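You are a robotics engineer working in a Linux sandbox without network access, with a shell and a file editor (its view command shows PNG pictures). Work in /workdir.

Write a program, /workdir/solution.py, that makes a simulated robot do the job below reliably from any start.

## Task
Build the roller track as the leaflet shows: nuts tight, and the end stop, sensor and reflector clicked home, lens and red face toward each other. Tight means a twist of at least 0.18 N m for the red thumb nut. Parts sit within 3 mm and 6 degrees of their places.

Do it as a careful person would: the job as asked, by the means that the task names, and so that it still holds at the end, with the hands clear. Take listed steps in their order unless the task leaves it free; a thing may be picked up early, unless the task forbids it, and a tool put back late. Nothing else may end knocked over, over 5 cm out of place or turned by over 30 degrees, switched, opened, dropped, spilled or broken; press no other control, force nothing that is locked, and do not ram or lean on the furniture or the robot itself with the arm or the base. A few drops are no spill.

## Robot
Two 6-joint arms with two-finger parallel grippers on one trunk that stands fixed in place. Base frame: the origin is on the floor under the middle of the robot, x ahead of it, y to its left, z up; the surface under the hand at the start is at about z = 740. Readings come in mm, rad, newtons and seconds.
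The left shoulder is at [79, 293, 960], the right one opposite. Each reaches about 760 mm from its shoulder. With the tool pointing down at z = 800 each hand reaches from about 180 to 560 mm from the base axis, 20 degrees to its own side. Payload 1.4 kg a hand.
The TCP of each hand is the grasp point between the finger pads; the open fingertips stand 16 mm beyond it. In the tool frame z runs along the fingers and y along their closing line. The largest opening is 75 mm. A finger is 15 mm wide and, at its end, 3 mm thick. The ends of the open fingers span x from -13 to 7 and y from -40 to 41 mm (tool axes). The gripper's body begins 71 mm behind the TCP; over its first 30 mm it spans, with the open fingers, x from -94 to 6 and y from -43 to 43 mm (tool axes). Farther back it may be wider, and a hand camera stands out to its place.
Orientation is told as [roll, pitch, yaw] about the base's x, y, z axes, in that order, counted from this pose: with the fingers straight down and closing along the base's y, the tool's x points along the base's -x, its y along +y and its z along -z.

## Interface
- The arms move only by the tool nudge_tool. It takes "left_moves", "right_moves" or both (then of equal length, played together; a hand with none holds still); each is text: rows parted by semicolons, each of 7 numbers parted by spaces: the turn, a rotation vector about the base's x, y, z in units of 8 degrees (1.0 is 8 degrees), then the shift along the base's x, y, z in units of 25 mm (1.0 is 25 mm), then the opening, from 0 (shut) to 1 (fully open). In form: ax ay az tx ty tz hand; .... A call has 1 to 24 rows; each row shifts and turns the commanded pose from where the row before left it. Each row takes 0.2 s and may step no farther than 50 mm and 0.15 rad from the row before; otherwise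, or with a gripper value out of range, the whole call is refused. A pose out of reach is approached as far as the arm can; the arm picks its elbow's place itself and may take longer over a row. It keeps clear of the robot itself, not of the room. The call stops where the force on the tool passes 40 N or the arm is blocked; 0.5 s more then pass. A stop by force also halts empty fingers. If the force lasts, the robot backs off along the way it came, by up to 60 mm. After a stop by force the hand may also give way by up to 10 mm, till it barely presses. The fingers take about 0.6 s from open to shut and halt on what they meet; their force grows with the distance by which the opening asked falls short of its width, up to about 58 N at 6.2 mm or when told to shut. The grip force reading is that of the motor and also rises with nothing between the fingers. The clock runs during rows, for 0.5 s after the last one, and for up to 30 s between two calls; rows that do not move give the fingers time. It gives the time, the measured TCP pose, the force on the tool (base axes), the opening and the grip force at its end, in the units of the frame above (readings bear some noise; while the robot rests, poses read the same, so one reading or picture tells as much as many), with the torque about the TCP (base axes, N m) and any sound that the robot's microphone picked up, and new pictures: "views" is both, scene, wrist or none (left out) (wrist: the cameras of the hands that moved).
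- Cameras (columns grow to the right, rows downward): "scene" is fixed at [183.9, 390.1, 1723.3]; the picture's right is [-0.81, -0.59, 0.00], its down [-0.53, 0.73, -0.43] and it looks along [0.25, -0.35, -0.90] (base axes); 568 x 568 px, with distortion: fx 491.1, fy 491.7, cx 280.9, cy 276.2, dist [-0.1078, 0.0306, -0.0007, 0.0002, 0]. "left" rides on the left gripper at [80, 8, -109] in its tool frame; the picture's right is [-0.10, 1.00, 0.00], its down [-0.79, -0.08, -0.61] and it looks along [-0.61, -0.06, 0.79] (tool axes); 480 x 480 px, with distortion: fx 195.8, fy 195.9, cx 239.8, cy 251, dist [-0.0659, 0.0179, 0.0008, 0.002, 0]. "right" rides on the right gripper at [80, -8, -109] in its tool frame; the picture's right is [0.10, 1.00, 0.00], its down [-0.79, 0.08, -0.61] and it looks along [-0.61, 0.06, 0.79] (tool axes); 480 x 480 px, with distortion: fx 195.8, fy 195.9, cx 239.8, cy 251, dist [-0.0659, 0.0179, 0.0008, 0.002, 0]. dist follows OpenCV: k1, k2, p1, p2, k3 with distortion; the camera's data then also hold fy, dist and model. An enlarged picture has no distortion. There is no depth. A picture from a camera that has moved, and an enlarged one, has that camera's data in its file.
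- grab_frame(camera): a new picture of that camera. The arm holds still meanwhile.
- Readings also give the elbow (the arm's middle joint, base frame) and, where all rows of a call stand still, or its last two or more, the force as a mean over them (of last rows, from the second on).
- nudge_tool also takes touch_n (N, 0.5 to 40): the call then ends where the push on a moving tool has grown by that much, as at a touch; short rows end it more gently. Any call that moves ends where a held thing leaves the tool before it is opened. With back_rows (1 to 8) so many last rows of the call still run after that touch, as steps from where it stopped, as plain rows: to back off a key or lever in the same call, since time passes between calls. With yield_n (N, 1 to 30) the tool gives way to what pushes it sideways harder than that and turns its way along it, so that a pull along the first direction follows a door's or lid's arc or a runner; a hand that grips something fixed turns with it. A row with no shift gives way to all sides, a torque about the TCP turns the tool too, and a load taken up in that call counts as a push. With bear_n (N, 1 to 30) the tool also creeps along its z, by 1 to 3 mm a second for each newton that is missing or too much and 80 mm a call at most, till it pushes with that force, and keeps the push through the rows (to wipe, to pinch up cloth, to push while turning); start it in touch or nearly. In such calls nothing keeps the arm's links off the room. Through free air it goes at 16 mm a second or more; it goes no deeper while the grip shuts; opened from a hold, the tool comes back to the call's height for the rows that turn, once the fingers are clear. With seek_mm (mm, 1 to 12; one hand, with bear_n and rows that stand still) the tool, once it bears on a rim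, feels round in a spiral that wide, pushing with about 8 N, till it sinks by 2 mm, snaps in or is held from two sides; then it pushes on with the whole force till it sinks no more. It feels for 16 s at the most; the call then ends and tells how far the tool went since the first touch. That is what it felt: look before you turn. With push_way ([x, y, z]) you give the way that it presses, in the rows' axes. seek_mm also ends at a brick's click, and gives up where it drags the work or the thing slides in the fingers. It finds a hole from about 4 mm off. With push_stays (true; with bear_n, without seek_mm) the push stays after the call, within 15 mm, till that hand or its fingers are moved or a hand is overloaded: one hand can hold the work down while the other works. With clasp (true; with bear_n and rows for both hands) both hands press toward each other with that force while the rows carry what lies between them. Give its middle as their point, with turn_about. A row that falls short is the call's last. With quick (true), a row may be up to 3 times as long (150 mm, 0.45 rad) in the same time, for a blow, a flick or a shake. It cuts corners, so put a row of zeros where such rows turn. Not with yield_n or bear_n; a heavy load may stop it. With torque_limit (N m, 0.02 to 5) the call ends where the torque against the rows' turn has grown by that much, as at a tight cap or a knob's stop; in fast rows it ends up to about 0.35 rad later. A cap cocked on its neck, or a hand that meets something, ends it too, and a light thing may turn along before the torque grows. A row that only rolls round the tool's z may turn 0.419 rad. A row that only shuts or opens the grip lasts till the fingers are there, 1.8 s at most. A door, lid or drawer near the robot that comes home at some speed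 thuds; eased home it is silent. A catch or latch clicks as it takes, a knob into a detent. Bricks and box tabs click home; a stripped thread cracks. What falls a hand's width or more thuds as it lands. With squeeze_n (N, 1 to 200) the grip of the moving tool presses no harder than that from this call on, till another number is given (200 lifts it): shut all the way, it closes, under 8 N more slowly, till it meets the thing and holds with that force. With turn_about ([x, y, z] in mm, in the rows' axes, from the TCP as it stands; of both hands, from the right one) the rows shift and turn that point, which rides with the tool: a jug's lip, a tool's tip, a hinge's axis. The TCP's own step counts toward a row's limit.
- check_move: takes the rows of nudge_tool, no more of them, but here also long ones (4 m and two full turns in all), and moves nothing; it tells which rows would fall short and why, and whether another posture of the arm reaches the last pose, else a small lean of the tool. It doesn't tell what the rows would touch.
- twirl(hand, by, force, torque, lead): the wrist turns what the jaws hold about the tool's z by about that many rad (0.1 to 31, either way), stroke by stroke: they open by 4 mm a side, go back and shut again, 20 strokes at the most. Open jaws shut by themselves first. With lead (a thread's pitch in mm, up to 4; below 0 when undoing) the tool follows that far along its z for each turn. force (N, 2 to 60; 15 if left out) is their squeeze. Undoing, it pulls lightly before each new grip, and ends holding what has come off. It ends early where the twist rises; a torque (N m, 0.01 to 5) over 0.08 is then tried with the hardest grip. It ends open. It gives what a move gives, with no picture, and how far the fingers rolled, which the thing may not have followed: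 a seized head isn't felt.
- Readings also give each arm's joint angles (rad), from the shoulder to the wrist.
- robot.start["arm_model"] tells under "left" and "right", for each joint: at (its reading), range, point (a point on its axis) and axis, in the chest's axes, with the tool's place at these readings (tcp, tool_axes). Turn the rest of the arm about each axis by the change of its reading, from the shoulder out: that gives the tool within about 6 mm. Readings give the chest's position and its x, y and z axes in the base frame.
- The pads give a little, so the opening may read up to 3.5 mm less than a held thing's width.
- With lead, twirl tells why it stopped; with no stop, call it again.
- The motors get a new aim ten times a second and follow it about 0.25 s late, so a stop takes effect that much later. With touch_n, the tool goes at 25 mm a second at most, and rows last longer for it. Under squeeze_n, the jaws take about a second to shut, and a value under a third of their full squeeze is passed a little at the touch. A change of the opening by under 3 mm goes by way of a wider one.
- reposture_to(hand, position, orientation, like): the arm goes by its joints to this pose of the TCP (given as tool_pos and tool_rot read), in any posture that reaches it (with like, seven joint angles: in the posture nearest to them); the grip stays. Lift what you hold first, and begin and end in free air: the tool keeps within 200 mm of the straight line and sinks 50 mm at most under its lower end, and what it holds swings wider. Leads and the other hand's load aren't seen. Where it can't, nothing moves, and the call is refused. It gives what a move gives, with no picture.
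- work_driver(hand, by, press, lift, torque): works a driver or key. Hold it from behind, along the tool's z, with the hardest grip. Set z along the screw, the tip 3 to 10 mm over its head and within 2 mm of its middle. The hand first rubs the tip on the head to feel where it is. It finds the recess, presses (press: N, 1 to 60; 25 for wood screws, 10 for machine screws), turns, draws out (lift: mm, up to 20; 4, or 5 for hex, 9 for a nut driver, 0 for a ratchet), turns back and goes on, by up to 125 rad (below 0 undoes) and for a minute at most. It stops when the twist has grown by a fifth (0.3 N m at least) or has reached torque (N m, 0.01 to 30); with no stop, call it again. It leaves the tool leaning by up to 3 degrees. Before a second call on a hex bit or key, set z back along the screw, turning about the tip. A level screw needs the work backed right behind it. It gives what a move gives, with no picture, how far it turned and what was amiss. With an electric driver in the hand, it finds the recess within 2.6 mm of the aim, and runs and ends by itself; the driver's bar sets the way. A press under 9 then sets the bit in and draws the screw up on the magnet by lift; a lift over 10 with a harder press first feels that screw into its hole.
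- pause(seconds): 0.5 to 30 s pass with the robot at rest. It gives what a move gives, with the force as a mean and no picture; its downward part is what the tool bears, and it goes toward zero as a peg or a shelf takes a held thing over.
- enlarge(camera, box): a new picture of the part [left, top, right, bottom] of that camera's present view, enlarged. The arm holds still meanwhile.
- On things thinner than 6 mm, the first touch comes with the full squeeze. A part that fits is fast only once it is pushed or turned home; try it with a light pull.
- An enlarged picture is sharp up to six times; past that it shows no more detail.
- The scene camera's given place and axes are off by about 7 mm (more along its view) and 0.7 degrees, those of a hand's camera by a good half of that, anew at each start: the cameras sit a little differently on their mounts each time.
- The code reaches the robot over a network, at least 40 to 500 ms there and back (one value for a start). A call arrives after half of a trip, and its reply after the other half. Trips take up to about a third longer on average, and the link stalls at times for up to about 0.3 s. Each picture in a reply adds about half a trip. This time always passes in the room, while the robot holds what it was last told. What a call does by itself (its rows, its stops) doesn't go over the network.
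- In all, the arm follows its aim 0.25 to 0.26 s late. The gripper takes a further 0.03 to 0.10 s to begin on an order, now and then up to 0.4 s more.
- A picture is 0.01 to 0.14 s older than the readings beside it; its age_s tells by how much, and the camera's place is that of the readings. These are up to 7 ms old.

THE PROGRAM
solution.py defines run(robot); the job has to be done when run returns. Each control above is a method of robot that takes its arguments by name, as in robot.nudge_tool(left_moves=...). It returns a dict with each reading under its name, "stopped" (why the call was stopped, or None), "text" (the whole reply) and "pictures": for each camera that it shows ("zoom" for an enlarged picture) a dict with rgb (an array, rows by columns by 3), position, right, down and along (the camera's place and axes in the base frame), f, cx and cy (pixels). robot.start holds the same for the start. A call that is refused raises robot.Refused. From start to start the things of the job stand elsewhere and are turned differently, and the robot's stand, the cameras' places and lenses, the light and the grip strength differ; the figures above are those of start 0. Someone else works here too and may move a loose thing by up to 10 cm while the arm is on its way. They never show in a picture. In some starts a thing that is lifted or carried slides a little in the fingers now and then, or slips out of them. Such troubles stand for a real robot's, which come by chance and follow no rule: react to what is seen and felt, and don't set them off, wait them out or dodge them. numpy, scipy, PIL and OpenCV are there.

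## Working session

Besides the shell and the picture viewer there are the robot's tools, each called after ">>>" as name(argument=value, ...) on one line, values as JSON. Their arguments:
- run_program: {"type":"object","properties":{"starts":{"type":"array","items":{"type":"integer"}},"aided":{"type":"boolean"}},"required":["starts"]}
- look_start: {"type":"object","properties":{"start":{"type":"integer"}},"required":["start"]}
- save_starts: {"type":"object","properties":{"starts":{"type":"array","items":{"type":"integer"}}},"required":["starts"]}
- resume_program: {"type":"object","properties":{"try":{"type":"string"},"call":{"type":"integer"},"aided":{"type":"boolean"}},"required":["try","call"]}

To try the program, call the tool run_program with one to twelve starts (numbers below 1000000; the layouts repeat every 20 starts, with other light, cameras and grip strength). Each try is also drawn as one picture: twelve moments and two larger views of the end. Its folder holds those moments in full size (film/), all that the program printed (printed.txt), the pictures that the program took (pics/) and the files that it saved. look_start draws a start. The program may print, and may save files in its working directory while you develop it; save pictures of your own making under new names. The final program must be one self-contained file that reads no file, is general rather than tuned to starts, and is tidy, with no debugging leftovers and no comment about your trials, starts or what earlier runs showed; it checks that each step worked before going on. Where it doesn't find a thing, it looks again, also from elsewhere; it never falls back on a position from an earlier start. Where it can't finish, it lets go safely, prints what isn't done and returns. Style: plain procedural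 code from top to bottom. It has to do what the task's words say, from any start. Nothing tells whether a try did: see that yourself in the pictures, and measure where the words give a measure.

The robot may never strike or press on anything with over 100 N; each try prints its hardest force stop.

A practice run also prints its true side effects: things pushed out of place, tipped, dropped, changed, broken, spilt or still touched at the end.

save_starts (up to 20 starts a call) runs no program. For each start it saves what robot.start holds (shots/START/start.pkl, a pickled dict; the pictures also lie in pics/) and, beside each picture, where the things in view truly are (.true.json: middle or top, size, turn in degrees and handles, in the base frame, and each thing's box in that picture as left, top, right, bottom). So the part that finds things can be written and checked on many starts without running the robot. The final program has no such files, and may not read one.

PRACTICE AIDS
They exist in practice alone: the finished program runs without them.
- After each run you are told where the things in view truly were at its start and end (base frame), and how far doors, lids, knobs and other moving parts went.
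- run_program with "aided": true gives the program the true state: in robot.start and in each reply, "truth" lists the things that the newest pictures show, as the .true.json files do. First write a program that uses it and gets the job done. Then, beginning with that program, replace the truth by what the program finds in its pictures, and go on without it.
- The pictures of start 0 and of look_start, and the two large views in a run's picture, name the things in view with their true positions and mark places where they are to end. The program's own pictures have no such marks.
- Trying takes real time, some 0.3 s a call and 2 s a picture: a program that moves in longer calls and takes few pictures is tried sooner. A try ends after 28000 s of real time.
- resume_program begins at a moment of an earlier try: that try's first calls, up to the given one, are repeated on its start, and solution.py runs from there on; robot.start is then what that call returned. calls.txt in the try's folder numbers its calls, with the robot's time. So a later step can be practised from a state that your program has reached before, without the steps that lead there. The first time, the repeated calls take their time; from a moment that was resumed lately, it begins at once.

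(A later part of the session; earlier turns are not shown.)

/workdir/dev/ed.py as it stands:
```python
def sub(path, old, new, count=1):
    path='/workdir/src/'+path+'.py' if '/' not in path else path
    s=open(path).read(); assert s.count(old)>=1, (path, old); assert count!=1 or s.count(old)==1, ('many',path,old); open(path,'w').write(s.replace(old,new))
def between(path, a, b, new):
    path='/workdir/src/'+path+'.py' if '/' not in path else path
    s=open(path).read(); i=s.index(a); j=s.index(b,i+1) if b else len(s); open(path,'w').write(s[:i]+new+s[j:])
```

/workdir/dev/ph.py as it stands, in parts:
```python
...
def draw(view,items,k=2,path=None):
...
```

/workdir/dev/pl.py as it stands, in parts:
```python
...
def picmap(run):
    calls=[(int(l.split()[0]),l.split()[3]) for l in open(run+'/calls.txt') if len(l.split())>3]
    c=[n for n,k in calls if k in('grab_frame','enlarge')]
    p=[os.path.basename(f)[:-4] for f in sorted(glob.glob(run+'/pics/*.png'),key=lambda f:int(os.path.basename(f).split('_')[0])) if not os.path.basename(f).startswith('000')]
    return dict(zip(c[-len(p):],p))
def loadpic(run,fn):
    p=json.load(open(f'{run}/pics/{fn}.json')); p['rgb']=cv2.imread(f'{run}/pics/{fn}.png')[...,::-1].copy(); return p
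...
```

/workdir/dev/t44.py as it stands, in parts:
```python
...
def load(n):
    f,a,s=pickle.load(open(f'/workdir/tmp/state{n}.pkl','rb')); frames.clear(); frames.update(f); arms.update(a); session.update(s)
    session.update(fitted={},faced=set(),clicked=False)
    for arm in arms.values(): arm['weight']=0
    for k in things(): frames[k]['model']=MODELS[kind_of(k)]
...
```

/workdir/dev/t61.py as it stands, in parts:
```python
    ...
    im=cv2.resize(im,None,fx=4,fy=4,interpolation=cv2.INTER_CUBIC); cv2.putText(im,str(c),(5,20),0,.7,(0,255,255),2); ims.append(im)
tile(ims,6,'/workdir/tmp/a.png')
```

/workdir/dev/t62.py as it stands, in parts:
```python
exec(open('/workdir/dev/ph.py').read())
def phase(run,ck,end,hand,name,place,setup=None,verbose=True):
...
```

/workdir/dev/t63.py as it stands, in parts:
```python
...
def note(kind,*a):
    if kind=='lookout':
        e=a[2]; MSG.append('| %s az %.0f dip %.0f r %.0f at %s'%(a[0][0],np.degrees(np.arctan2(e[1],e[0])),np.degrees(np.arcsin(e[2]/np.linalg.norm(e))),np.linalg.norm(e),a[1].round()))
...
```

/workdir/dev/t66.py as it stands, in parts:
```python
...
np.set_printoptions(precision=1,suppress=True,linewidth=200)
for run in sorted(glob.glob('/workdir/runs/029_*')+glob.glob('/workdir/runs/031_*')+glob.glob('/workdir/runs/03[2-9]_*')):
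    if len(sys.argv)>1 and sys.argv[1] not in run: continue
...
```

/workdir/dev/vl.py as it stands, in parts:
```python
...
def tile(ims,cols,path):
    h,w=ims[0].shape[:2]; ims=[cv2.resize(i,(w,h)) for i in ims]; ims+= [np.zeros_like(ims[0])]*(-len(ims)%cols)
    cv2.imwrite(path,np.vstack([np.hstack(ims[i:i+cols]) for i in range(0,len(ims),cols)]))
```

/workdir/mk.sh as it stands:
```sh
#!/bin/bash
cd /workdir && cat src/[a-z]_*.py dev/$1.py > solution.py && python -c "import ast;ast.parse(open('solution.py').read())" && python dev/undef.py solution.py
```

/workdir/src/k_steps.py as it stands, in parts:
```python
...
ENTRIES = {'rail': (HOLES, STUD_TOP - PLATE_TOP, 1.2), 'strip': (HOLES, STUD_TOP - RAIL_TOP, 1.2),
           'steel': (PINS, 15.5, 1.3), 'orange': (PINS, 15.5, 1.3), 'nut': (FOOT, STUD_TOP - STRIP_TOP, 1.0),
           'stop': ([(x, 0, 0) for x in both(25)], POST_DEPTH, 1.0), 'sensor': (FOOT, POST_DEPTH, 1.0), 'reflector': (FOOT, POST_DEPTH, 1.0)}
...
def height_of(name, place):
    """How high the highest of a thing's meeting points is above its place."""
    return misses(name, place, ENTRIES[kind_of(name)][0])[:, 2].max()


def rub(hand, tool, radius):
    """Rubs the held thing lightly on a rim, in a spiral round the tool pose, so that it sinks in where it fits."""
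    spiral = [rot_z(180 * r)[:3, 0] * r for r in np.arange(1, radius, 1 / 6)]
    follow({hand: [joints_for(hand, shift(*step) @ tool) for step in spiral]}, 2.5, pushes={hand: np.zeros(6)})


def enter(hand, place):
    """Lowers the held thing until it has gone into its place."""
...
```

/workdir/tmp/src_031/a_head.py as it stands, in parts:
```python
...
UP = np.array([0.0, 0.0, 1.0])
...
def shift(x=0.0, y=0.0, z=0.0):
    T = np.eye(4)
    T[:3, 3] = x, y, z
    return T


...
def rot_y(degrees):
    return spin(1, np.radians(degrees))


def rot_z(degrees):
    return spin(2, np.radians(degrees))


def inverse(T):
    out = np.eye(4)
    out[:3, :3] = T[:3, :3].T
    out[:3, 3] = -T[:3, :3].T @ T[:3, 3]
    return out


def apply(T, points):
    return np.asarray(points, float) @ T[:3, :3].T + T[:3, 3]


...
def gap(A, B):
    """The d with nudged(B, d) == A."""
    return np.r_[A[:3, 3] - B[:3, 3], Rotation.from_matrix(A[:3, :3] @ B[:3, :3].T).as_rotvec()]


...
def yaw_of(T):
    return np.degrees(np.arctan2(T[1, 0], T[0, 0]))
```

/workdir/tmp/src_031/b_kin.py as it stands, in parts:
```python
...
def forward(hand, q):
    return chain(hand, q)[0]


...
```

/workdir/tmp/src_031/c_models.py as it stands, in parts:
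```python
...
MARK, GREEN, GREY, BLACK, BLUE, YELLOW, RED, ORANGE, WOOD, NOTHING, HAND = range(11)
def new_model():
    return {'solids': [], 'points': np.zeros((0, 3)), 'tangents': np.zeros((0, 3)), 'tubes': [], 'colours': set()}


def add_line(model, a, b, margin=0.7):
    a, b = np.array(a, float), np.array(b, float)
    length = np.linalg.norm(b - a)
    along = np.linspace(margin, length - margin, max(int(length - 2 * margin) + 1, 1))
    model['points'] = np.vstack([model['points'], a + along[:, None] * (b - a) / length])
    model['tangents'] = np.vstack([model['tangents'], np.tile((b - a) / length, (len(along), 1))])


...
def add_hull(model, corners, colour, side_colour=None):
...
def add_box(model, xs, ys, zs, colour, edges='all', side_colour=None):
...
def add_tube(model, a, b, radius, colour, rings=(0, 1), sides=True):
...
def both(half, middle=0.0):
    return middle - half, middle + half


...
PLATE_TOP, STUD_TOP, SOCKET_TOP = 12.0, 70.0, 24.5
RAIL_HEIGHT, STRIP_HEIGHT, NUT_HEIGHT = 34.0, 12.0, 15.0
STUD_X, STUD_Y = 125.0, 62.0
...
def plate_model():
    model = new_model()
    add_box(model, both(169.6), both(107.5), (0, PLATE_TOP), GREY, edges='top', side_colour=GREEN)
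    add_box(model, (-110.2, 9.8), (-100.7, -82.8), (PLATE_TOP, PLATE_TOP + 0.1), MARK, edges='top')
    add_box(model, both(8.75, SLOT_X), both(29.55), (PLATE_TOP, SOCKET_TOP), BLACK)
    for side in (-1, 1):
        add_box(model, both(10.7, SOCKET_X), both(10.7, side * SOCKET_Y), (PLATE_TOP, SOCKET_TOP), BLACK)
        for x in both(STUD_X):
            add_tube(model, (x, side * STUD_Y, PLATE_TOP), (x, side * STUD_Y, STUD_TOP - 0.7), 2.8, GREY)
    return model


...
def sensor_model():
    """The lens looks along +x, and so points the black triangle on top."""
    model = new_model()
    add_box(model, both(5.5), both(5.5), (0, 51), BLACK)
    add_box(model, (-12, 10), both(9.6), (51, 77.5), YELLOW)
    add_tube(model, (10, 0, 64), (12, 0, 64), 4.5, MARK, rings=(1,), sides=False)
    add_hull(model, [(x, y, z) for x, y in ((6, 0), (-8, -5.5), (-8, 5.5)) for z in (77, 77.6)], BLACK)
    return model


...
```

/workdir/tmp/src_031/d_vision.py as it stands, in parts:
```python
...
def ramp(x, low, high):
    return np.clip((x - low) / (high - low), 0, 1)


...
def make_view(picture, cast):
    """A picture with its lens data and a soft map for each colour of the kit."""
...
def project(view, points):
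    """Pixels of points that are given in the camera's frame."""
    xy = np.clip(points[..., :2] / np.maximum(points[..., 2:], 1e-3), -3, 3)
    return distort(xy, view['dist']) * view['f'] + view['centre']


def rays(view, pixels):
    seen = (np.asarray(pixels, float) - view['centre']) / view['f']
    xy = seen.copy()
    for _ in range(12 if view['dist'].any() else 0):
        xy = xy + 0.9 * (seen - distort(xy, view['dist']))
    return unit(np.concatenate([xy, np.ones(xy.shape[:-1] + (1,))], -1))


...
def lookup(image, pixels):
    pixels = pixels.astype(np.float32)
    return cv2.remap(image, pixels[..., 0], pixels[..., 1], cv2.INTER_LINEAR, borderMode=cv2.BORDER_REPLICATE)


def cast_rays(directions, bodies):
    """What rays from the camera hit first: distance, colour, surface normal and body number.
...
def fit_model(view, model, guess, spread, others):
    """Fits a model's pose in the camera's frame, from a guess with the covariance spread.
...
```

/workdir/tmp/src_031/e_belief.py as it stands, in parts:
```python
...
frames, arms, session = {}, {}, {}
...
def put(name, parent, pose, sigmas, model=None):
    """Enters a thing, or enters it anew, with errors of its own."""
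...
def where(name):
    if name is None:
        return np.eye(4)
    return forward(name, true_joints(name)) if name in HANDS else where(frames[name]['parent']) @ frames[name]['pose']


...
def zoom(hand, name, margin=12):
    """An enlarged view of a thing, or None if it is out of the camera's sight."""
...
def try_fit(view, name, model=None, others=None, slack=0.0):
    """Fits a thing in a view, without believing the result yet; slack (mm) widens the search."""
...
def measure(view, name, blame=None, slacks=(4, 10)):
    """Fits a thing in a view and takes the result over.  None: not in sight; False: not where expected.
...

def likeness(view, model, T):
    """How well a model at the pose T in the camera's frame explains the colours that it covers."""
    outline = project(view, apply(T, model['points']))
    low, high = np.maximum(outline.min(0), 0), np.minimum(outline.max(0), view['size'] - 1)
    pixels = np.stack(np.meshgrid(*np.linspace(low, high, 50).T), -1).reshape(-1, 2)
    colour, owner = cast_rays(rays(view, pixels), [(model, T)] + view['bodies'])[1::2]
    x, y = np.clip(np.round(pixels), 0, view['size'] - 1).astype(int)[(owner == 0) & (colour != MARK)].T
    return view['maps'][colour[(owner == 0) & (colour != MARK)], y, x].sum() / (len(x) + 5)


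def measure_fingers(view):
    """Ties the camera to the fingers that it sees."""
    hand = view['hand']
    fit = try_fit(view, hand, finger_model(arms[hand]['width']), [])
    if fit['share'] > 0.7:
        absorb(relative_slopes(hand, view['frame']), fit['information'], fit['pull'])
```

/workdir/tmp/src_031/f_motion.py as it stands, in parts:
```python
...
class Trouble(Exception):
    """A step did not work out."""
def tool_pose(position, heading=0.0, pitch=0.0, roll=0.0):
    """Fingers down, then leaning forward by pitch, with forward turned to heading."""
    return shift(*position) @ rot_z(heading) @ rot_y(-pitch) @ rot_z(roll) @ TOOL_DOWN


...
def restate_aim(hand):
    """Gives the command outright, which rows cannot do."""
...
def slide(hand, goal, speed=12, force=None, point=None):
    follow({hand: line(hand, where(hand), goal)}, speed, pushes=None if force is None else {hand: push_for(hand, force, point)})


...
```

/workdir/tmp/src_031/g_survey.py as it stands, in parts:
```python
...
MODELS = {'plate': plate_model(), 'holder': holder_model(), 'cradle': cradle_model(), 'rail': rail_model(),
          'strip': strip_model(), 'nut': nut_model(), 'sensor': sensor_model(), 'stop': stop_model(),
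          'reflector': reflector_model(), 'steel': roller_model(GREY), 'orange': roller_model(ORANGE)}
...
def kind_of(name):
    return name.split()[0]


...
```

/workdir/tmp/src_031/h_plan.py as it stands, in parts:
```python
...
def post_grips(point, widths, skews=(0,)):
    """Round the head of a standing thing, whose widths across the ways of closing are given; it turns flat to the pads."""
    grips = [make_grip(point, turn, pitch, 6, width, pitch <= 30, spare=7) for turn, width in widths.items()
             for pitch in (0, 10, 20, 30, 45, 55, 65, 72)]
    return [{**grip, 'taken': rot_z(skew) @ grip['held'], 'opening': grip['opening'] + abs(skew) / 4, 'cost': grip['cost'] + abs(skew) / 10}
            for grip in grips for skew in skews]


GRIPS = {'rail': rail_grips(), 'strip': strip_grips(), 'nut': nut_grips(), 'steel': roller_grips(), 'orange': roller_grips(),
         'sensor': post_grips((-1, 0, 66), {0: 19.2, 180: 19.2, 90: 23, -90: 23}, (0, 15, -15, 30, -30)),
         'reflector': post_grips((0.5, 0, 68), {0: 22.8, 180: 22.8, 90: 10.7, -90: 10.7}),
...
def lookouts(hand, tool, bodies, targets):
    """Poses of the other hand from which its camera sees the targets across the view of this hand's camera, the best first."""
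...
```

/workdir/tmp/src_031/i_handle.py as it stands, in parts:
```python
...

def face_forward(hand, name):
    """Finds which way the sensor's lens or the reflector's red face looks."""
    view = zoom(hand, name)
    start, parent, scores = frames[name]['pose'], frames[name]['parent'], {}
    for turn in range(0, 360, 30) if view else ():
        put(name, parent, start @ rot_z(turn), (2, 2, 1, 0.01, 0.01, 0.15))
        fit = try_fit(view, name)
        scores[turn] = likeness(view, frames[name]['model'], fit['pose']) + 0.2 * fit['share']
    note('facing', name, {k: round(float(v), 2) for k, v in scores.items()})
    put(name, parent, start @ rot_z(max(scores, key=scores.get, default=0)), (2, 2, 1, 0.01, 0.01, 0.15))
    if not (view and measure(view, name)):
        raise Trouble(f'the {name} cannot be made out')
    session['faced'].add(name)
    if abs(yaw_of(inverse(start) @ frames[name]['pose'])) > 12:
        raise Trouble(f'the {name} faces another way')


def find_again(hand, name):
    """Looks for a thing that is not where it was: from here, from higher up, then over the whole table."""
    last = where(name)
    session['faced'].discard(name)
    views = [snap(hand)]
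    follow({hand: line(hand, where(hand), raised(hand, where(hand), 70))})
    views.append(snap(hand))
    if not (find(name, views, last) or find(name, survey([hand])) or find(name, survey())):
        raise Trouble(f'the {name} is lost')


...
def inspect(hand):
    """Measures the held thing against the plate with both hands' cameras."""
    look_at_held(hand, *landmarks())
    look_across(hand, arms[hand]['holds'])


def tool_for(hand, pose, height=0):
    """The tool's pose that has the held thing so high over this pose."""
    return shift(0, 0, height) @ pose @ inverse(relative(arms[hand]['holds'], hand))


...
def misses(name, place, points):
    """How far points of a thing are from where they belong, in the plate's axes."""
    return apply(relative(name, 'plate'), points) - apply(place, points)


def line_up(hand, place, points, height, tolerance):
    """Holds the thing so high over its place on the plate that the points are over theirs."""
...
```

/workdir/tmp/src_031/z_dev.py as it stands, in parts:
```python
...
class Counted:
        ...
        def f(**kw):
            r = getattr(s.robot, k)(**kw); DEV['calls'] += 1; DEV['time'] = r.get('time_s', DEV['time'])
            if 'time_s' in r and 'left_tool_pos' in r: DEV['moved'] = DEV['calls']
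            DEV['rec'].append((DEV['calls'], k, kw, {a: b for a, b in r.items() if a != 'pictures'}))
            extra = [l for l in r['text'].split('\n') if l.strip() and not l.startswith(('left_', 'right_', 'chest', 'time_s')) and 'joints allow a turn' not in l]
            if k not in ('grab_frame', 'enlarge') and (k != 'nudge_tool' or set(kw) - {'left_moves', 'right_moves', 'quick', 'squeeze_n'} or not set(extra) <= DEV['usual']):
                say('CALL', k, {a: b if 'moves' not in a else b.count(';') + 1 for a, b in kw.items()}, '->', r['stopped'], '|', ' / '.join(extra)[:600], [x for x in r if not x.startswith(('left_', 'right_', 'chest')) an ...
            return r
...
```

```bash
cd /workdir && cat dev/ed.py && cat > /tmp/e1.py <<'EOF'
exec(open('/workdir/dev/ed.py').read())
between('h_plan', "def lookouts(", "    usable = (poses[:, 2, 3]", '''def lookouts(hand, tool, bodies, targets):
    """Poses of the other hand from which its camera sees the targets across the view of this hand's camera, the best first."""
    poses = np.array([tool_pose(targets.mean(0) - distance * (rot_z(heading) @ rot_y(dip))[:3, 0], heading, 90 - dip, roll)
                      for heading in range(0, 360, 15) for dip in (22, 28, 34, 42, 50, 62) for distance in (280, 330, 380, 440)
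                      for roll in (0, 45, -45)])
    eyes, poses, scores = poses[:, :3, 3], poses @ rot_y(12) @ shift(-80, 0, 109), 0    # the targets show above the fingertips
''')
EOF
sed -n 1,30p dev/ed.py
```

```text
def sub(path, old, new, count=1):
    path='/workdir/src/'+path+'.py' if '/' not in path else path
    s=open(path).read(); assert s.count(old)>=1, (path, old); assert count!=1 or s.count(old)==1, ('many',path,old); open(path,'w').write(s.replace(old,new))
def between(path, a, b, new):
    path='/workdir/src/'+path+'.py' if '/' not in path else path
    s=open(path).read(); i=s.index(a); j=s.index(b,i+1) if b else len(s); open(path,'w').write(s[:i]+new+s[j:])
def sub(path, old, new, count=1):
    path='/workdir/src/'+path+'.py' if '/' not in path else path
    s=open(path).read(); assert s.count(old)>=1, (path, old); assert count!=1 or s.count(old)==1, ('many',path,old); open(path,'w').write(s.replace(old,new))
def between(path, a, b, new):
    path='/workdir/src/'+path+'.py' if '/' not in path else path
    s=open(path).read(); i=s.index(a); j=s.index(b,i+1) if b else len(s); open(path,'w').write(s[:i]+new+s[j:])
```

```bash
cd /workdir && cat >> /tmp/e1.py <<'EOF'
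sub('f_motion', '''    if arm['astray']:
        restate_aim(hand)
        return
''', '''    if arm['astray'] or np.linalg.norm(gap(where(hand), forward(hand, goal)).reshape(2, 3), axis=1) @ (1, 100) > 9:
        arm.update(aim=arm['aim'] - arm['sag'], sag=np.zeros(6))
        restate_aim(hand)
        return
''')
sub('f_motion', "arm['sag'] = arm['sag'] + (0.25 + 0.4 * ramp(np.abs(goal - before).sum(), 0.1, 1)) * short",
 "arm['sag'] = np.clip(arm['sag'] + (0.25 + 0.4 * ramp(np.abs(goal - before).sum(), 0.1, 1)) * short, -0.02, 0.02)")
between('k_steps', "def enter(", "def click_home", '''def enter(hand, place):
    """Lowers the held thing until it has gone into its place."""
    name = arms[hand]['holds']
    points, entry, tolerance = ENTRIES[kind_of(name)]
    for _ in range(4):
        line_up(hand, place, points, entry + 4, tolerance)
        for radius in (0, 4, 6):
            if radius:
                rub(hand, tool_for(hand, where('plate') @ place, entry - 4), radius)
                note('rubbed', name, misses(name, place, points), radius)
            slide(hand, tool_for(hand, where('plate') @ place, entry - 6), 3, force=-2 * UP)
            inspect(hand)
            note('pressed', name, misses(name, place, points), radius)
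            if height_of(name, place) < entry - 3.5:
                break
        if height_of(name, place) < entry - 3.5 and np.abs(misses(name, place, points)[:, :2]).max() < 4:
            return
        slide(hand, shift(0, 0, entry + 6 - misses(name, place, points)[:, 2].min()) @ where(hand), 6)
    raise Trouble(f'the {name} does not go in')


def push_home(hand, place):
    """Lowers the held thing step by step; where it catches, it is rubbed loose rather than forced."""
    name, caught = arms[hand]['holds'], 0
    while caught < 5:
        before = height_of(name, place)
        slide(hand, tool_for(hand, where('plate') @ place, max(0, before - 15)), 5, force=-(3 + caught) * UP)
        inspect(hand)
        height = height_of(name, place)
        note('home', name, caught, misses(name, place, ENTRIES[kind_of(name)][0]))
        if height < 3 + caught:
            return
        if height > before - 5:
            caught += 1
            rub(hand, tool_for(hand, where('plate') @ place, height - 4), 3 + caught)
    raise Trouble(f'the {name} does not go home')


''')
sub('e_belief', "for slack in () if fixed else slacks:", "for slack in () if frames[name]['parent'] == 'plate' else slacks:")
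sub('i_handle', "slacks=() if stands and stand != 'plate' else (4, 10))", "slacks=() if stands else (4, 10))")
EOF
python /tmp/e1.py && ./mk.sh s4 && cat dev/vl.py dev/pl.py | head -60 && time python dev/t63.py 3 2>&1 | cut -c1-200
```

```text
undefined: []
unused: ['run', 'sigmas_of']
import glob,pickle,sys,os
_src=''.join(open(f).read() for f in sorted(glob.glob('/workdir/src/[a-z]_*.py')))
exec(compile(_src,'src','exec'))
np.set_printoptions(precision=2,suppress=True,linewidth=200)
def told(p):
    T=np.eye(4); T[:3,:3]=Rotation.from_matrix(np.c_[p['right'],p['down'],p['along']]).as_matrix(); T[:3,3]=p['position']; return T
def readpose(r,h):
    T=np.eye(4); T[:3,:3]=Rotation.from_euler('xyz',r[h+'_tool_rot']).as_matrix()@TOOL_DOWN[:3,:3]; T[:3,3]=r[h+'_tool_pos']; return T
def readq(r,h): return joints_for(h,readpose(r,h),np.array(r[h+'_joint angles'])[[0,1,3,4,5,6]])[0]
def overlay(view,bodies,others=[],scale=2,img=None,allpts=False):
    im=cv2.resize(view['rgb'].astype(np.uint8)[...,::-1],None,fx=scale,fy=scale,interpolation=cv2.INTER_CUBIC) if img is None else img
    for i,(m,T) in enumerate(bodies):
        if allpts:
            px=project(view,apply(T,m['points'])); col=[(255,0,255)]*len(px)
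        else:
            pts,tan,ac,b,a=edge_samples(view,m,T,[x for j,x in enumerate(bodies) if j!=i]+others)
            if not len(pts): continue
            px,ac,J=edge_rows(view,T,pts,tan); f,w=find_edges(view,px,ac,b,a,2)
            col=[(0,255,0) if (ww>0.3 and abs(ff)<.6) else (0,255,255) if ww>0.3 and abs(ff)<1.2 else (255,0,255) if aa!=bb else (255,200,100) for ff,ww,aa,bb in zip(f,w,a,b)]
        for p,c in zip(px,col):
            x,y=np.round((p+.5)*scale-.5).astype(int)
            if 0<=x<im.shape[1] and 0<=y<im.shape[0]: im[y:y+2,x:x+2]=c
    return im
def tile(ims,cols,path):
    h,w=ims[0].shape[:2]; ims=[cv2.resize(i,(w,h)) for i in ims]; ims+= [np.zeros_like(ims[0])]*(-len(ims)%cols)
    cv2.imwrite(path,np.vstack([np.hstack(ims[i:i+cols]) for i in range(0,len(ims),cols)]))
exec(open('/workdir/dev/rp.py').read())
def picmap(run):
    calls=[(int(l.split()[0]),l.split()[3]) for l in open(run+'/calls.txt') if len(l.split())>3]
    c=[n for n,k in calls if k in('grab_frame','enlarge')]
    p=[os.path.basename(f)[:-4] for f in sorted(glob.glob(run+'/pics/*.png'),key=lambda f:int(os.path.basename(f).split('_')[0])) if not os.path.basename(f).startswith('000')]
    return dict(zip(c[-len(p):],p))
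def loadpic(run,fn):
    p=json.load(open(f'{run}/pics/{fn}.json')); p['rgb']=cv2.imread(f'{run}/pics/{fn}.png')[...,::-1].copy(); return p
def cam_of(hand,p):
    T=told(p)@inverse(camera_mount(hand)); q=joints_for(hand,T)
    return forward(hand,q+arms[hand]['offsets'])@frames[hand+' camera']['pose'],forward(hand,q+arms[hand]['offsets'])
L 3 plate [438.  75.]
     rail 1 -> l30/0.2 own az 89 dip 28 | r az -135 dip 22 r 330 at [380. -45. 938.] 0.1s
     rail 2 -> l0/0.0 own az 88 dip 52 | r az -90 dip 28 r 380 at [ 376. -126.  979.] 0.1s
     steel 2 -> l10/0.0 own az 179 dip 46 | r az -90 dip 28 r 330 at [ 439. -146.  940.] 0.1s
     steel 4 -> l0/0.0 own az 178 dip 56 | r az -90 dip 28 r 330 at [438. -82. 940.] 0.1s
     steel 3 -> l0/0.0 own az 178 dip 56 | r az -90 dip 28 r 330 at [399. -57. 926.] 0.1s
     steel 5 -> l0/0.0 own az 178 dip 56 | r az -75 dip 28 r 330 at [478. -12. 940.] 0.1s
     steel 1 -> l10/0.0 own az 179 dip 46 | r az -75 dip 28 r 330 at [442.   2. 926.] 0.1s
     orange 1 -> l10/0.0 own az 169 dip 45 | r az -90 dip 28 r 330 at [ 439. -178.  940.] 0.1s
     orange 2 -> l10/0.0 own az 179 dip 46 | r az -90 dip 28 r 330 at [ 439. -114.  940.] 0.1s
     strip 1 -> r30/0.3 own az -87 dip 23 | l az 165 dip 22 r 330 at [335. 120. 938.] 0.1s
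     strip 2 -> r10/0.2 own az -86 dip 39 | l az 90 dip 34 r 330 at [376. 215. 971.] 0.1s
     nut 1 -> l0/0.0 own az -107 dip 59 | r az -135 dip 22 r 380 at [369.  15. 942.] 0.1s
     nut 2 -> l30/0.1 own az -136 dip 30 | r az -75 dip 22 r 330 at [419.  34. 938.] 0.1s
     nut 3 -> r15/0.0 own az -146 dip 45 | l az 90 dip 28 r 330 at [502. 107. 955.] 0.1s
     nut 4 -> r0/0.0 own az -114 dip 60 | l az 105 dip 22 r 330 at [370. 130. 923.] 0.1s
     stop -> r0/0.0 own az -174 dip 65 | l az 75 dip 22 r 330 at [484.  84. 893.] 0.1s
     sensor -> r0/0.1 own az -174 dip 67 | l az 90 dip 22 r 330 at [345. 181. 893.] 0.1s
     reflector -> r30/0.2 own az -176 dip 46 | l az 90 dip 22 r 330 at [533. 183. 893.] 0.1s
real	0m44.433s
user	0m44.287s
sys	0m0.288s
```

```bash
cd /workdir && cat dev/pic.py; for r in 20 21 22 23 31 36 30; do grep -H 'facing' runs/031_start$r/log.txt | cut -c1-70; done
```

```text
# pic.py RUN OUT call...  : montage of the raw pictures taken at these calls
import sys,glob,os,cv2,numpy as np
run=glob.glob('/workdir/runs/'+sys.argv[1])[0]
calls=[(int(l.split()[0]),l.split()[3]) for l in open(run+'/calls.txt') if len(l.split())>3]
c=[n for n,k in calls if k in('grab_frame','enlarge')]
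p=[f for f in sorted(glob.glob(run+'/pics/*.png'),key=lambda f:int(os.path.basename(f).split('_')[0])) if not os.path.basename(f).startswith('000')]
m=dict(zip(c[-len(p):],p)); ims=[]
S=int(os.environ.get('S',480))
for a in sys.argv[3:]:
    if a.startswith('ov'): im=cv2.imread(f'{run}/ov/{int(a[2:]):04d}.jpg')
    else: k=min(m,key=lambda k:abs(k-int(a))); a=str(k); im=cv2.imread(m[k])
    im=cv2.resize(im,(S,S),interpolation=cv2.INTER_AREA if im.shape[0]>S else cv2.INTER_CUBIC); cv2.putText(im,a,(4,16),0,0.55,(0,0,255),2); ims.append(im)
n=int(os.environ.get('C',3)); n=min(n,len(ims))
while len(ims)%n: ims.append(ims[0]*0)
cv2.imwrite(sys.argv[2],np.vstack([np.hstack(ims[i:i+n]) for i in range(0,len(ims),n)]))
runs/031_start20/log.txt:1015 1673.0 facing sensor {0: 0.81, 30: 0.75,
runs/031_start20/log.txt:1049 1726.6 facing reflector {0: 0.87, 30: 0.
runs/031_start21/log.txt:  25   45.6 facing sensor {0: 1.01, 30: 1.0, 
runs/031_start21/log.txt:  28   54.8 facing sensor {0: 0.93, 30: 0.94,
runs/031_start21/log.txt:1076 1609.1 facing reflector {0: 1.04, 30: 1.
runs/031_start22/log.txt:  25   44.4 facing sensor {0: 1.03, 30: 1.03,
runs/031_start22/log.txt:1027 2071.3 facing reflector {0: 1.09, 30: 1.
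runs/031_start23/log.txt:1058 1720.8 facing sensor {0: 1.09, 30: 1.11,
runs/031_start23/log.txt:1279 2011.0 facing reflector {0: 1.04, 30: 1.
runs/031_start31/log.txt:  25   43.0 facing sensor {0: 0.9, 30: 0.9, 6
runs/031_start31/log.txt: 860 1155.5 facing reflector {0: 1.03, 30: 1.
runs/031_start36/log.txt: 495  718.6 facing sensor {0: 1.13, 30: 1.13,
runs/031_start36/log.txt:1106 1743.6 facing reflector {0: 1.07, 30: 1.
```

```bash
cd /workdir && cat > dev/t67.py <<'EOF'
# collect the zoom views used for facing, with the fitted poses
exec(open('/workdir/dev/ph.py').read())
cases=[]
for run in sorted(glob.glob('/workdir/runs/029_*')+glob.glob('/workdir/runs/03[1-9]_*')):
    if not os.path.exists(run+'/fits.pkl'): continue
    calls=[(int(l.split()[0]),l.split()[3]) for l in open(run+'/log.txt') if ' facing ' in l]
    if not calls: continue
    fits=pickle.load(open(run+'/fits.pkl','rb')); pm=picmap(run)
    for c,name in calls:
        fs=[f for f in fits if f[0]==c and f[3]==name]
        pic=loadpic(run,pm[min(pm,key=lambda k:abs(k-c))])
        cases.append((run[-11:],c,name,pic,fs[0][2],[(f[4],f[5],f[6],f[7]) for f in fs]))
pickle.dump(cases,open('/workdir/tmp/facing.pkl','wb'))
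ims=[]
for r,c,name,pic,cast,fs in cases:
    if name=='sensor':
        im=cv2.resize(pic['rgb'][...,::-1],(320,320)); cv2.putText(im,r+' %d'%c,(4,16),0,0.5,(0,0,255),1); ims.append(im)
tile(ims,4,'/workdir/tmp/a.png'); print(len(cases))
EOF
python dev/t67.py
```

```text
16
```

View /workdir/tmp/a.png

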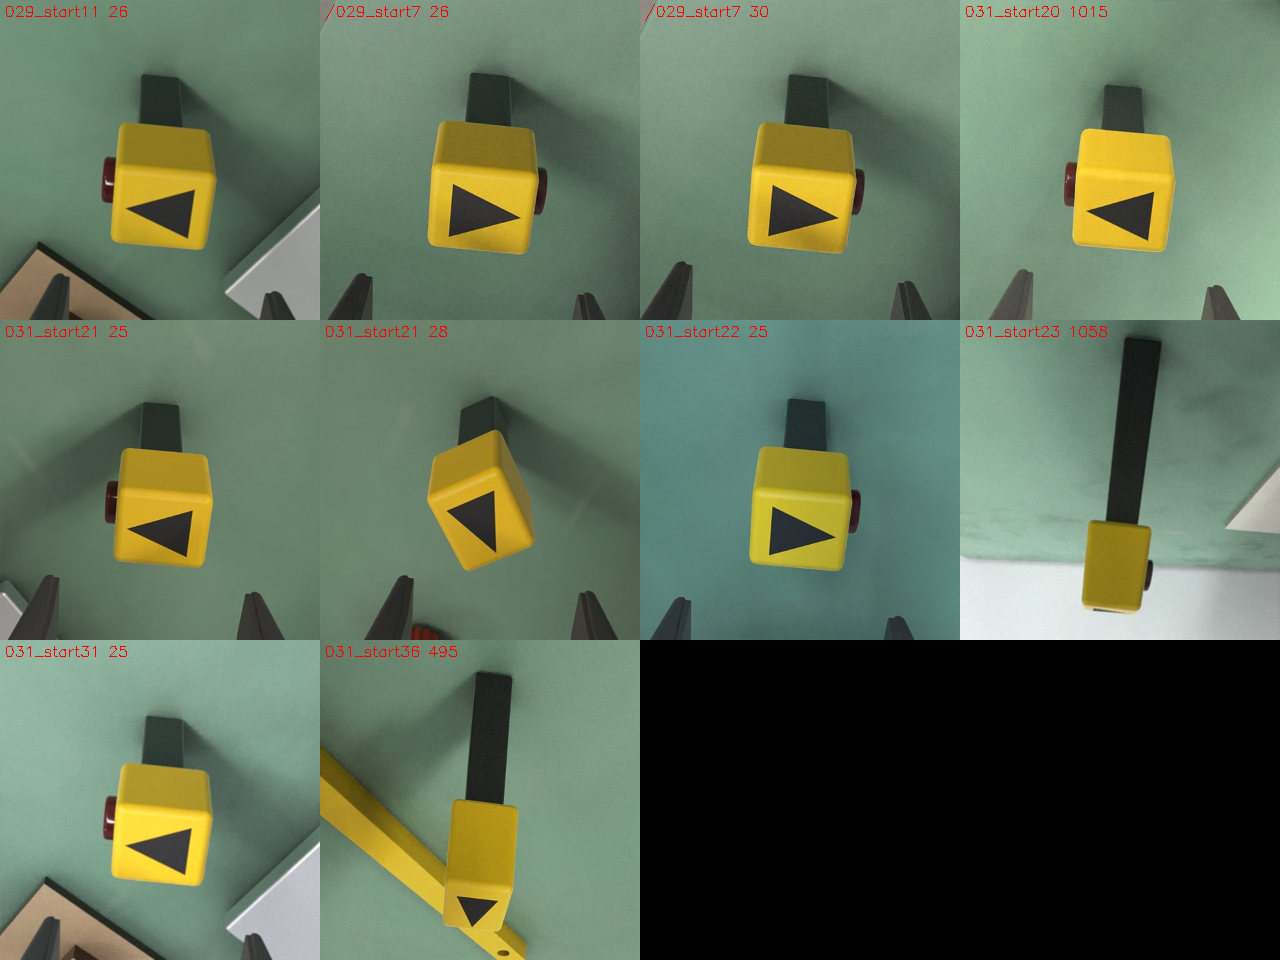

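```bash
cd /workdir && cat > dev/t68.py <<'EOF'
exec(open('/workdir/dev/ph.py').read())
cases=[c for c in pickle.load(open('/workdir/tmp/facing.pkl','rb')) if c[2]=='sensor']
def mk(p):
    m=new_model()
    add_box(m, both(p['post']), both(p['post']), (0, p['z0']), BLACK)
    add_box(m, (p['x0'], p['x1']), both(p['hy']), (p['z0'], p['z1']), YELLOW)
    add_tube(m, (p['x1'], 0, 64), (p['x1']+3, 0, 64), 5.5, MARK, rings=(1,), sides=False)
    add_hull(m, [(x, y, z) for x, y in ((p['ta'], 0), (p['tb'], -p['tw']), (p['tb'], p['tw'])) for z in (p['z1']-.5, p['z1']+.1)], BLACK)
    for a,b in (((p['ta'],0),(p['tb'],p['tw'])),((p['ta'],0),(p['tb'],-p['tw'])),((p['tb'],-p['tw']),(p['tb'],p['tw']))): add_line(m,(*a,p['z1']+.1),(*b,p['z1']+.1))
    return m
P=dict(post=5.5,z0=51,z1=77.5,x0=-10,x1=10,hy=9.8,ta=7,tb=-6,tw=6)
def iou(view,m,T):
    o=project(view,apply(T,m['points'])); lo,hi=o.min(0)-15,o.max(0)+15
    px=np.stack(np.meshgrid(*np.linspace(np.maximum(lo,0),np.minimum(hi,view['size']-1),110).T),-1).reshape(-1,2)
    col=cast_rays(rays(view,px),[(m,T)])[1]; x,y=np.round(px).astype(int).T
    s=0
    for c in (YELLOW,BLACK):
        a=(col==c); b=view['maps'][c,y,x]*(col!=MARK); s+=np.minimum(a,b).sum()/np.maximum(a,b).sum()
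    return s/2
data=[]
for r,c,name,pic,cast,fs in cases:
    if '36' in r[-2:]: continue
    view=make_view(pic,cast); m=mk(P); best=None
    for g,sp,oth,f in fs[:12]:
        oth=[(MODELS[k] if isinstance(k,str) else k,T.astype(float)) for k,T in oth]
        fit=fit_model(view,m,g,sp.astype(float),oth); s=iou(view,m,fit['pose'])
        if best is None or s>best[0]: best=s,fit['pose'],sp.astype(float),oth
    data.append([view,*best[1:]]); print(r,c,best[0])
def score(p):
    m=mk(p); out=[]
    for d in data:
        fit=fit_model(d[0],m,d[1],d[2]/4,d[3]); out.append((iou(d[0],m,fit['pose']),fit['share']))
    return np.mean(out,0)
for it in range(2):
  for k in ('x0','hy','z0','ta','tb','tw','post','x1','z1'):
    if k in('z1',): continue
    res=[(score({**P,k:P[k]+d}),P[k]+d) for d in ((-1,-.5,0,.5,1) if it==0 else (-.3,0,.3))]
    P[k]=max(res,key=lambda r:r[0][0]+.3*r[0][1])[1]; print(k,P[k],[r[0].round(3).tolist() for r in res],flush=True)
print(P)
tile([draw(d[0],[(mk(P),fit_model(d[0],mk(P),d[1],d[2]/4,d[3])['pose'],d[3],(255,0,255))],1) for d in data],3,'/workdir/tmp/a.png')
EOF
time python dev/t68.py
```

```text
029_start11 26 0.6830572
/029_start7 26 0.60703015
/029_start7 30 0.61841905
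031_start20 1015 0.80156636
031_start21 25 0.74333656
031_start21 28 0.6533407
031_start22 25 0.75857544
031_start23 1058 0.90716857
031_start31 25 0.6498565
x0 -11 [[0.745, 0.557], [0.727, 0.574], [0.709, 0.51], [0.692, 0.441], [0.675, 0.416]]
hy 9.3 [[0.763, 0.566], [0.76, 0.626], [0.745, 0.557], [0.723, 0.523], [0.732, 0.445]]
z0 50.5 [[0.767, 0.611], [0.766, 0.622], [0.76, 0.626], [0.754, 0.597], [0.749, 0.579]]
ta 8 [[0.759, 0.606], [0.764, 0.61], [0.766, 0.622], [0.766, 0.633], [0.767, 0.648]]
tb -6.5 [[0.76, 0.65], [0.77, 0.69], [0.767, 0.648], [0.754, 0.621], [0.738, 0.627]]
tw 6 [[0.755, 0.639], [0.767, 0.66], [0.77, 0.69], [0.766, 0.666], [0.756, 0.665]]
post 5.5 [[0.759, 0.589], [0.769, 0.656], [0.77, 0.69], [0.757, 0.672], [0.74, 0.54]]
x1 11 [[0.751, 0.692], [0.757, 0.702], [0.77, 0.69], [0.777, 0.699], [0.782, 0.719]]
x0 -11 [[0.785, 0.687], [0.782, 0.719], [0.773, 0.658]]
hy 9.3 [[0.784, 0.699], [0.782, 0.719], [0.774, 0.668]]
z0 50.8 [[0.784, 0.698], [0.782, 0.719], [0.78, 0.725]]
ta 8 [[0.78, 0.722], [0.78, 0.725], [0.78, 0.701]]
tb -6.5 [[0.775, 0.709], [0.78, 0.725], [0.78, 0.66]]
tw 6 [[0.777, 0.726], [0.78, 0.725], [0.778, 0.687]]
post 5.5 [[0.779, 0.686], [0.78, 0.725], [0.77, 0.712]]
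x1 11.3 [[0.776, 0.693], [0.78, 0.725], [0.777, 0.741]]
{'post': 5.5, 'z0': 50.8, 'z1': 77.5, 'x0': -11, 'x1': 11.3, 'hy': 9.3, 'ta': 8, 'tb': -6.5, 'tw': 6}
real	0m37.157s
user	0m37.085s
sys	0m0.224s
```

View /workdir/tmp/a.png

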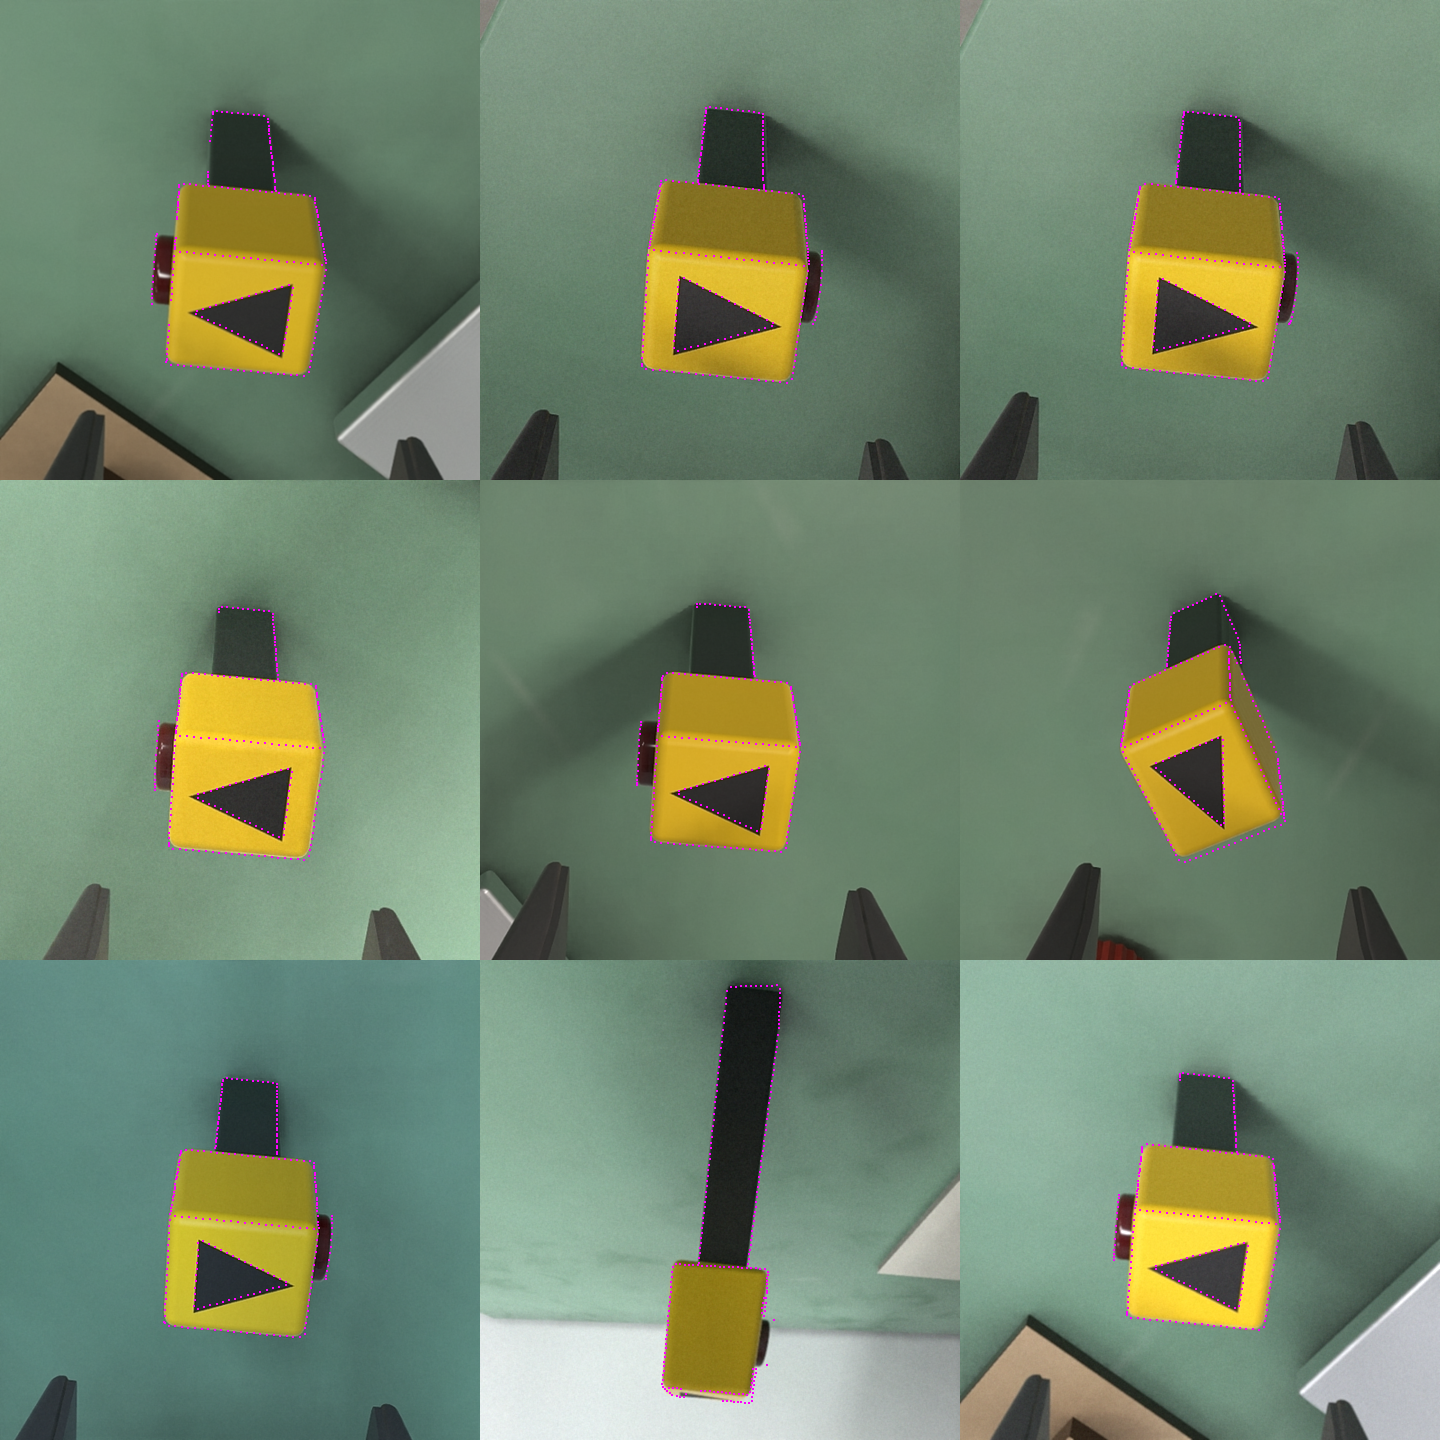

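```bash
cd /workdir && cat > /tmp/e2.py <<'EOF'
exec(open('/workdir/dev/ed.py').read())
between('c_models', "    add_box(model, both(5.5), both(5.5), (0, 51), BLACK)\n    add_box(model, (-12", "    return model", '''    add_box(model, both(5.5), both(5.5), (0, NECK), BLACK)
    add_box(model, both(11.2), both(9.5), (NECK, 77.5), YELLOW)
    add_tube(model, (11.2, 0, 64), (14.2, 0, 64), 5.5, MARK, rings=(1,), sides=False)
    add_hull(model, [(x, y, z) for x, y in ((8, 0), (-6.5, -6.2), (-6.5, 6.2)) for z in (77, 77.6)], BLACK)
''')
sub('c_models', '''    add_box(model, both(5.5), both(5.5), (0, 51), BLACK)
    add_box(model, (-4.7, 5.3), both(11.4), (51, 80), BLACK)''', '''    add_box(model, both(5.5), both(5.5), (0, NECK), BLACK)
    add_box(model, (-4.7, 5.3), both(11.4), (NECK, 80), BLACK)''')
sub('c_models', "RAIL_HEIGHT, STRIP_HEIGHT, NUT_HEIGHT = 34.0, 12.0, 15.0", "RAIL_HEIGHT, STRIP_HEIGHT, NUT_HEIGHT, NECK = 34.0, 12.0, 15.0, 51.0")
between('e_belief', "def likeness(", "def measure_fingers", '''def likeness(view, model, T, colour):
    """How well the head of a post at the pose T in the camera's frame tells where this colour shows and where not: 1 at best."""
    outline = project(view, apply(T, model['points'][model['points'][:, 2] > NECK]))
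    low, high = np.maximum(outline.min(0), 0), np.minimum(outline.max(0), view['size'] - 1)
    pixels = np.stack(np.meshgrid(*np.linspace(low, high, 60).T), -1).reshape(-1, 2)
    directions = rays(view, pixels)
    depth, shown, _, owner = cast_rays(directions, [(model, T)] + view['bodies'])
    head = (owner == 0) & (shown != MARK) & (apply(inverse(T), directions * depth[:, None])[:, 2] > NECK)
    wrong = np.abs(lookup(view['maps'][colour], pixels[None])[0] - (shown == colour))
    return 1 - sum(wrong[group].sum() / (group.sum() + 40) for group in (head & (shown == colour), head & (shown != colour)))


''')
between('i_handle', "def face_forward(", "def find_again", '''def face_forward(hand, name):
    """Finds which way the sensor's lens or the reflector's red face looks, as far as that shows from here."""
    view, turns = zoom(hand, name), np.arange(0, 360, 30)
    if not view:
        return
    start, parent, scores = frames[name]['pose'], frames[name]['parent'], []
    for turn in turns:
        put(name, parent, start @ rot_z(turn), (2, 2, 1, 0.01, 0.01, 0.15))
        fit = try_fit(view, name)
        scores.append(likeness(view, frames[name]['model'], fit['pose'], YELLOW if name == 'sensor' else RED) + 0.2 * fit['share'])
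    best = turns[np.argmax(scores)]
    note('facing', name, best, np.array(scores))
    put(name, parent, start @ rot_z(best), (2, 2, 1, 0.01, 0.01, 0.15))
    measure(view, name)
    if max(scores) > max(0.6, 0.12 + np.max(scores, where=np.cos(np.radians(turns - best)) < 0.1, initial=0)):
        session['faced'].add(name)
    if abs(yaw_of(inverse(start) @ frames[name]['pose'])) > 12 and name in session['faced']:
        raise Trouble(f'the {name} faces another way')
    if abs(yaw_of(inverse(start) @ frames[name]['pose'])) > 12:
        put(name, parent, start, (2, 2, 1, 0.01, 0.01, 0.15))


''')
sub('h_plan', "post_grips((-1, 0, 66), {0: 19.2, 180: 19.2, 90: 23, -90: 23}", "post_grips((0, 0, 66), {0: 20, 180: 20, 90: 22.8, -90: 22.8}")
EOF
python /tmp/e2.py && cat > dev/t69.py <<'EOF'
exec(open('/workdir/dev/ph.py').read())
for r,c,name,pic,cast,fs in pickle.load(open('/workdir/tmp/facing.pkl','rb')):
    view=make_view(pic,cast); view['bodies']=[]; sc=[]
    for g,sp,oth,f in fs[:12]:
        oth=[(MODELS[k] if isinstance(k,str) else k,T.astype(float)) for k,T in oth]
        fit=fit_model(view,MODELS[name],g,sp.astype(float),oth); sc.append(likeness(view,MODELS[name],fit['pose'],YELLOW if name=='sensor' else RED)+.2*fit['share'])
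    sc=np.array(sc); t=np.arange(0,360,30); b=t[sc.argmax()]
    print(r,c,name,b,'margin %.2f'%(sc.max()-sc[np.cos(np.radians(t-b))<.1].max()),sc)
EOF
python dev/t69.py
```

```text
029_start11 26 sensor 210 margin 0.34 [0.69 0.69 0.29 0.68 0.51 1.02 1.02 1.02 0.35 0.56 0.32 0.68]
/029_start7 26 sensor 0 margin 0.33 [1.03 1.03 0.38 0.7  0.26 0.68 0.68 0.68 0.33 0.56 0.09 1.03]
/029_start7 30 sensor 30 margin 0.33 [1.01 1.01 0.34 0.7  0.16 0.69 0.69 0.68 0.32 0.57 0.07 1.01]
031_start20 1015 sensor 300 margin 0.35 [0.2  0.3  0.69 0.69 0.69 0.3  0.45 0.28 1.04 1.04 1.04 0.31]
031_start20 1049 reflector 330 margin 0.46 [1.   1.   0.49 0.49 0.55 0.2  0.23 0.21 0.12 0.1  0.16 1.01]
031_start21 25 sensor 0 margin 0.34 [1.02 1.02 0.32 0.21 0.28 0.69 0.69 0.69 0.28 0.51 0.27 1.02]
031_start21 28 sensor 30 margin 0.40 [0.93 1.03 0.51 0.51 0.45 0.61 0.62 0.63 0.4  0.43 0.39 0.93]
031_start21 1076 reflector 30 margin 0.55 [1.07 1.07 0.64 0.17 0.17 0.5  0.52 0.53 0.51 0.2  0.3  1.07]
031_start22 25 sensor 0 margin 0.34 [1.04 1.04 0.34 0.51 0.29 0.69 0.69 0.69 0.32 0.33 0.27 1.04]
031_start22 1027 reflector 0 margin 0.60 [1.09 1.09 0.4  0.18 0.21 0.4  0.49 0.38 0.43 0.19 0.48 1.09]
031_start23 1058 sensor 240 margin 0.00 [1.03 1.02 1.07 1.08 1.09 1.03 1.05 1.05 1.1  1.08 1.06 1.07]
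031_start23 1279 reflector 0 margin 0.51 [1.02 1.01 0.52 0.18 0.16 0.51 0.51 0.51 0.51 0.19 0.23 1.01]
031_start31 25 sensor 150 margin 0.35 [0.69 0.69 0.3  0.68 0.56 1.04 1.04 1.04 0.37 0.54 0.41 0.69]
031_start31 860 reflector 330 margin 0.53 [1.06 1.06 0.53 0.18 0.16 0.52 0.52 0.53 0.42 0.19 0.44 1.06]
031_start36 495 sensor 0 margin 0.17 [1.   0.79 0.58 0.58 0.61 0.82 0.74 0.75 0.69 0.71 0.7  0.99]
031_start36 1106 reflector 0 margin 0.54 [1.07 1.07 0.52 0.17 0.17 0.52 0.53 0.52 0.53 0.18 0.3  1.07]
```

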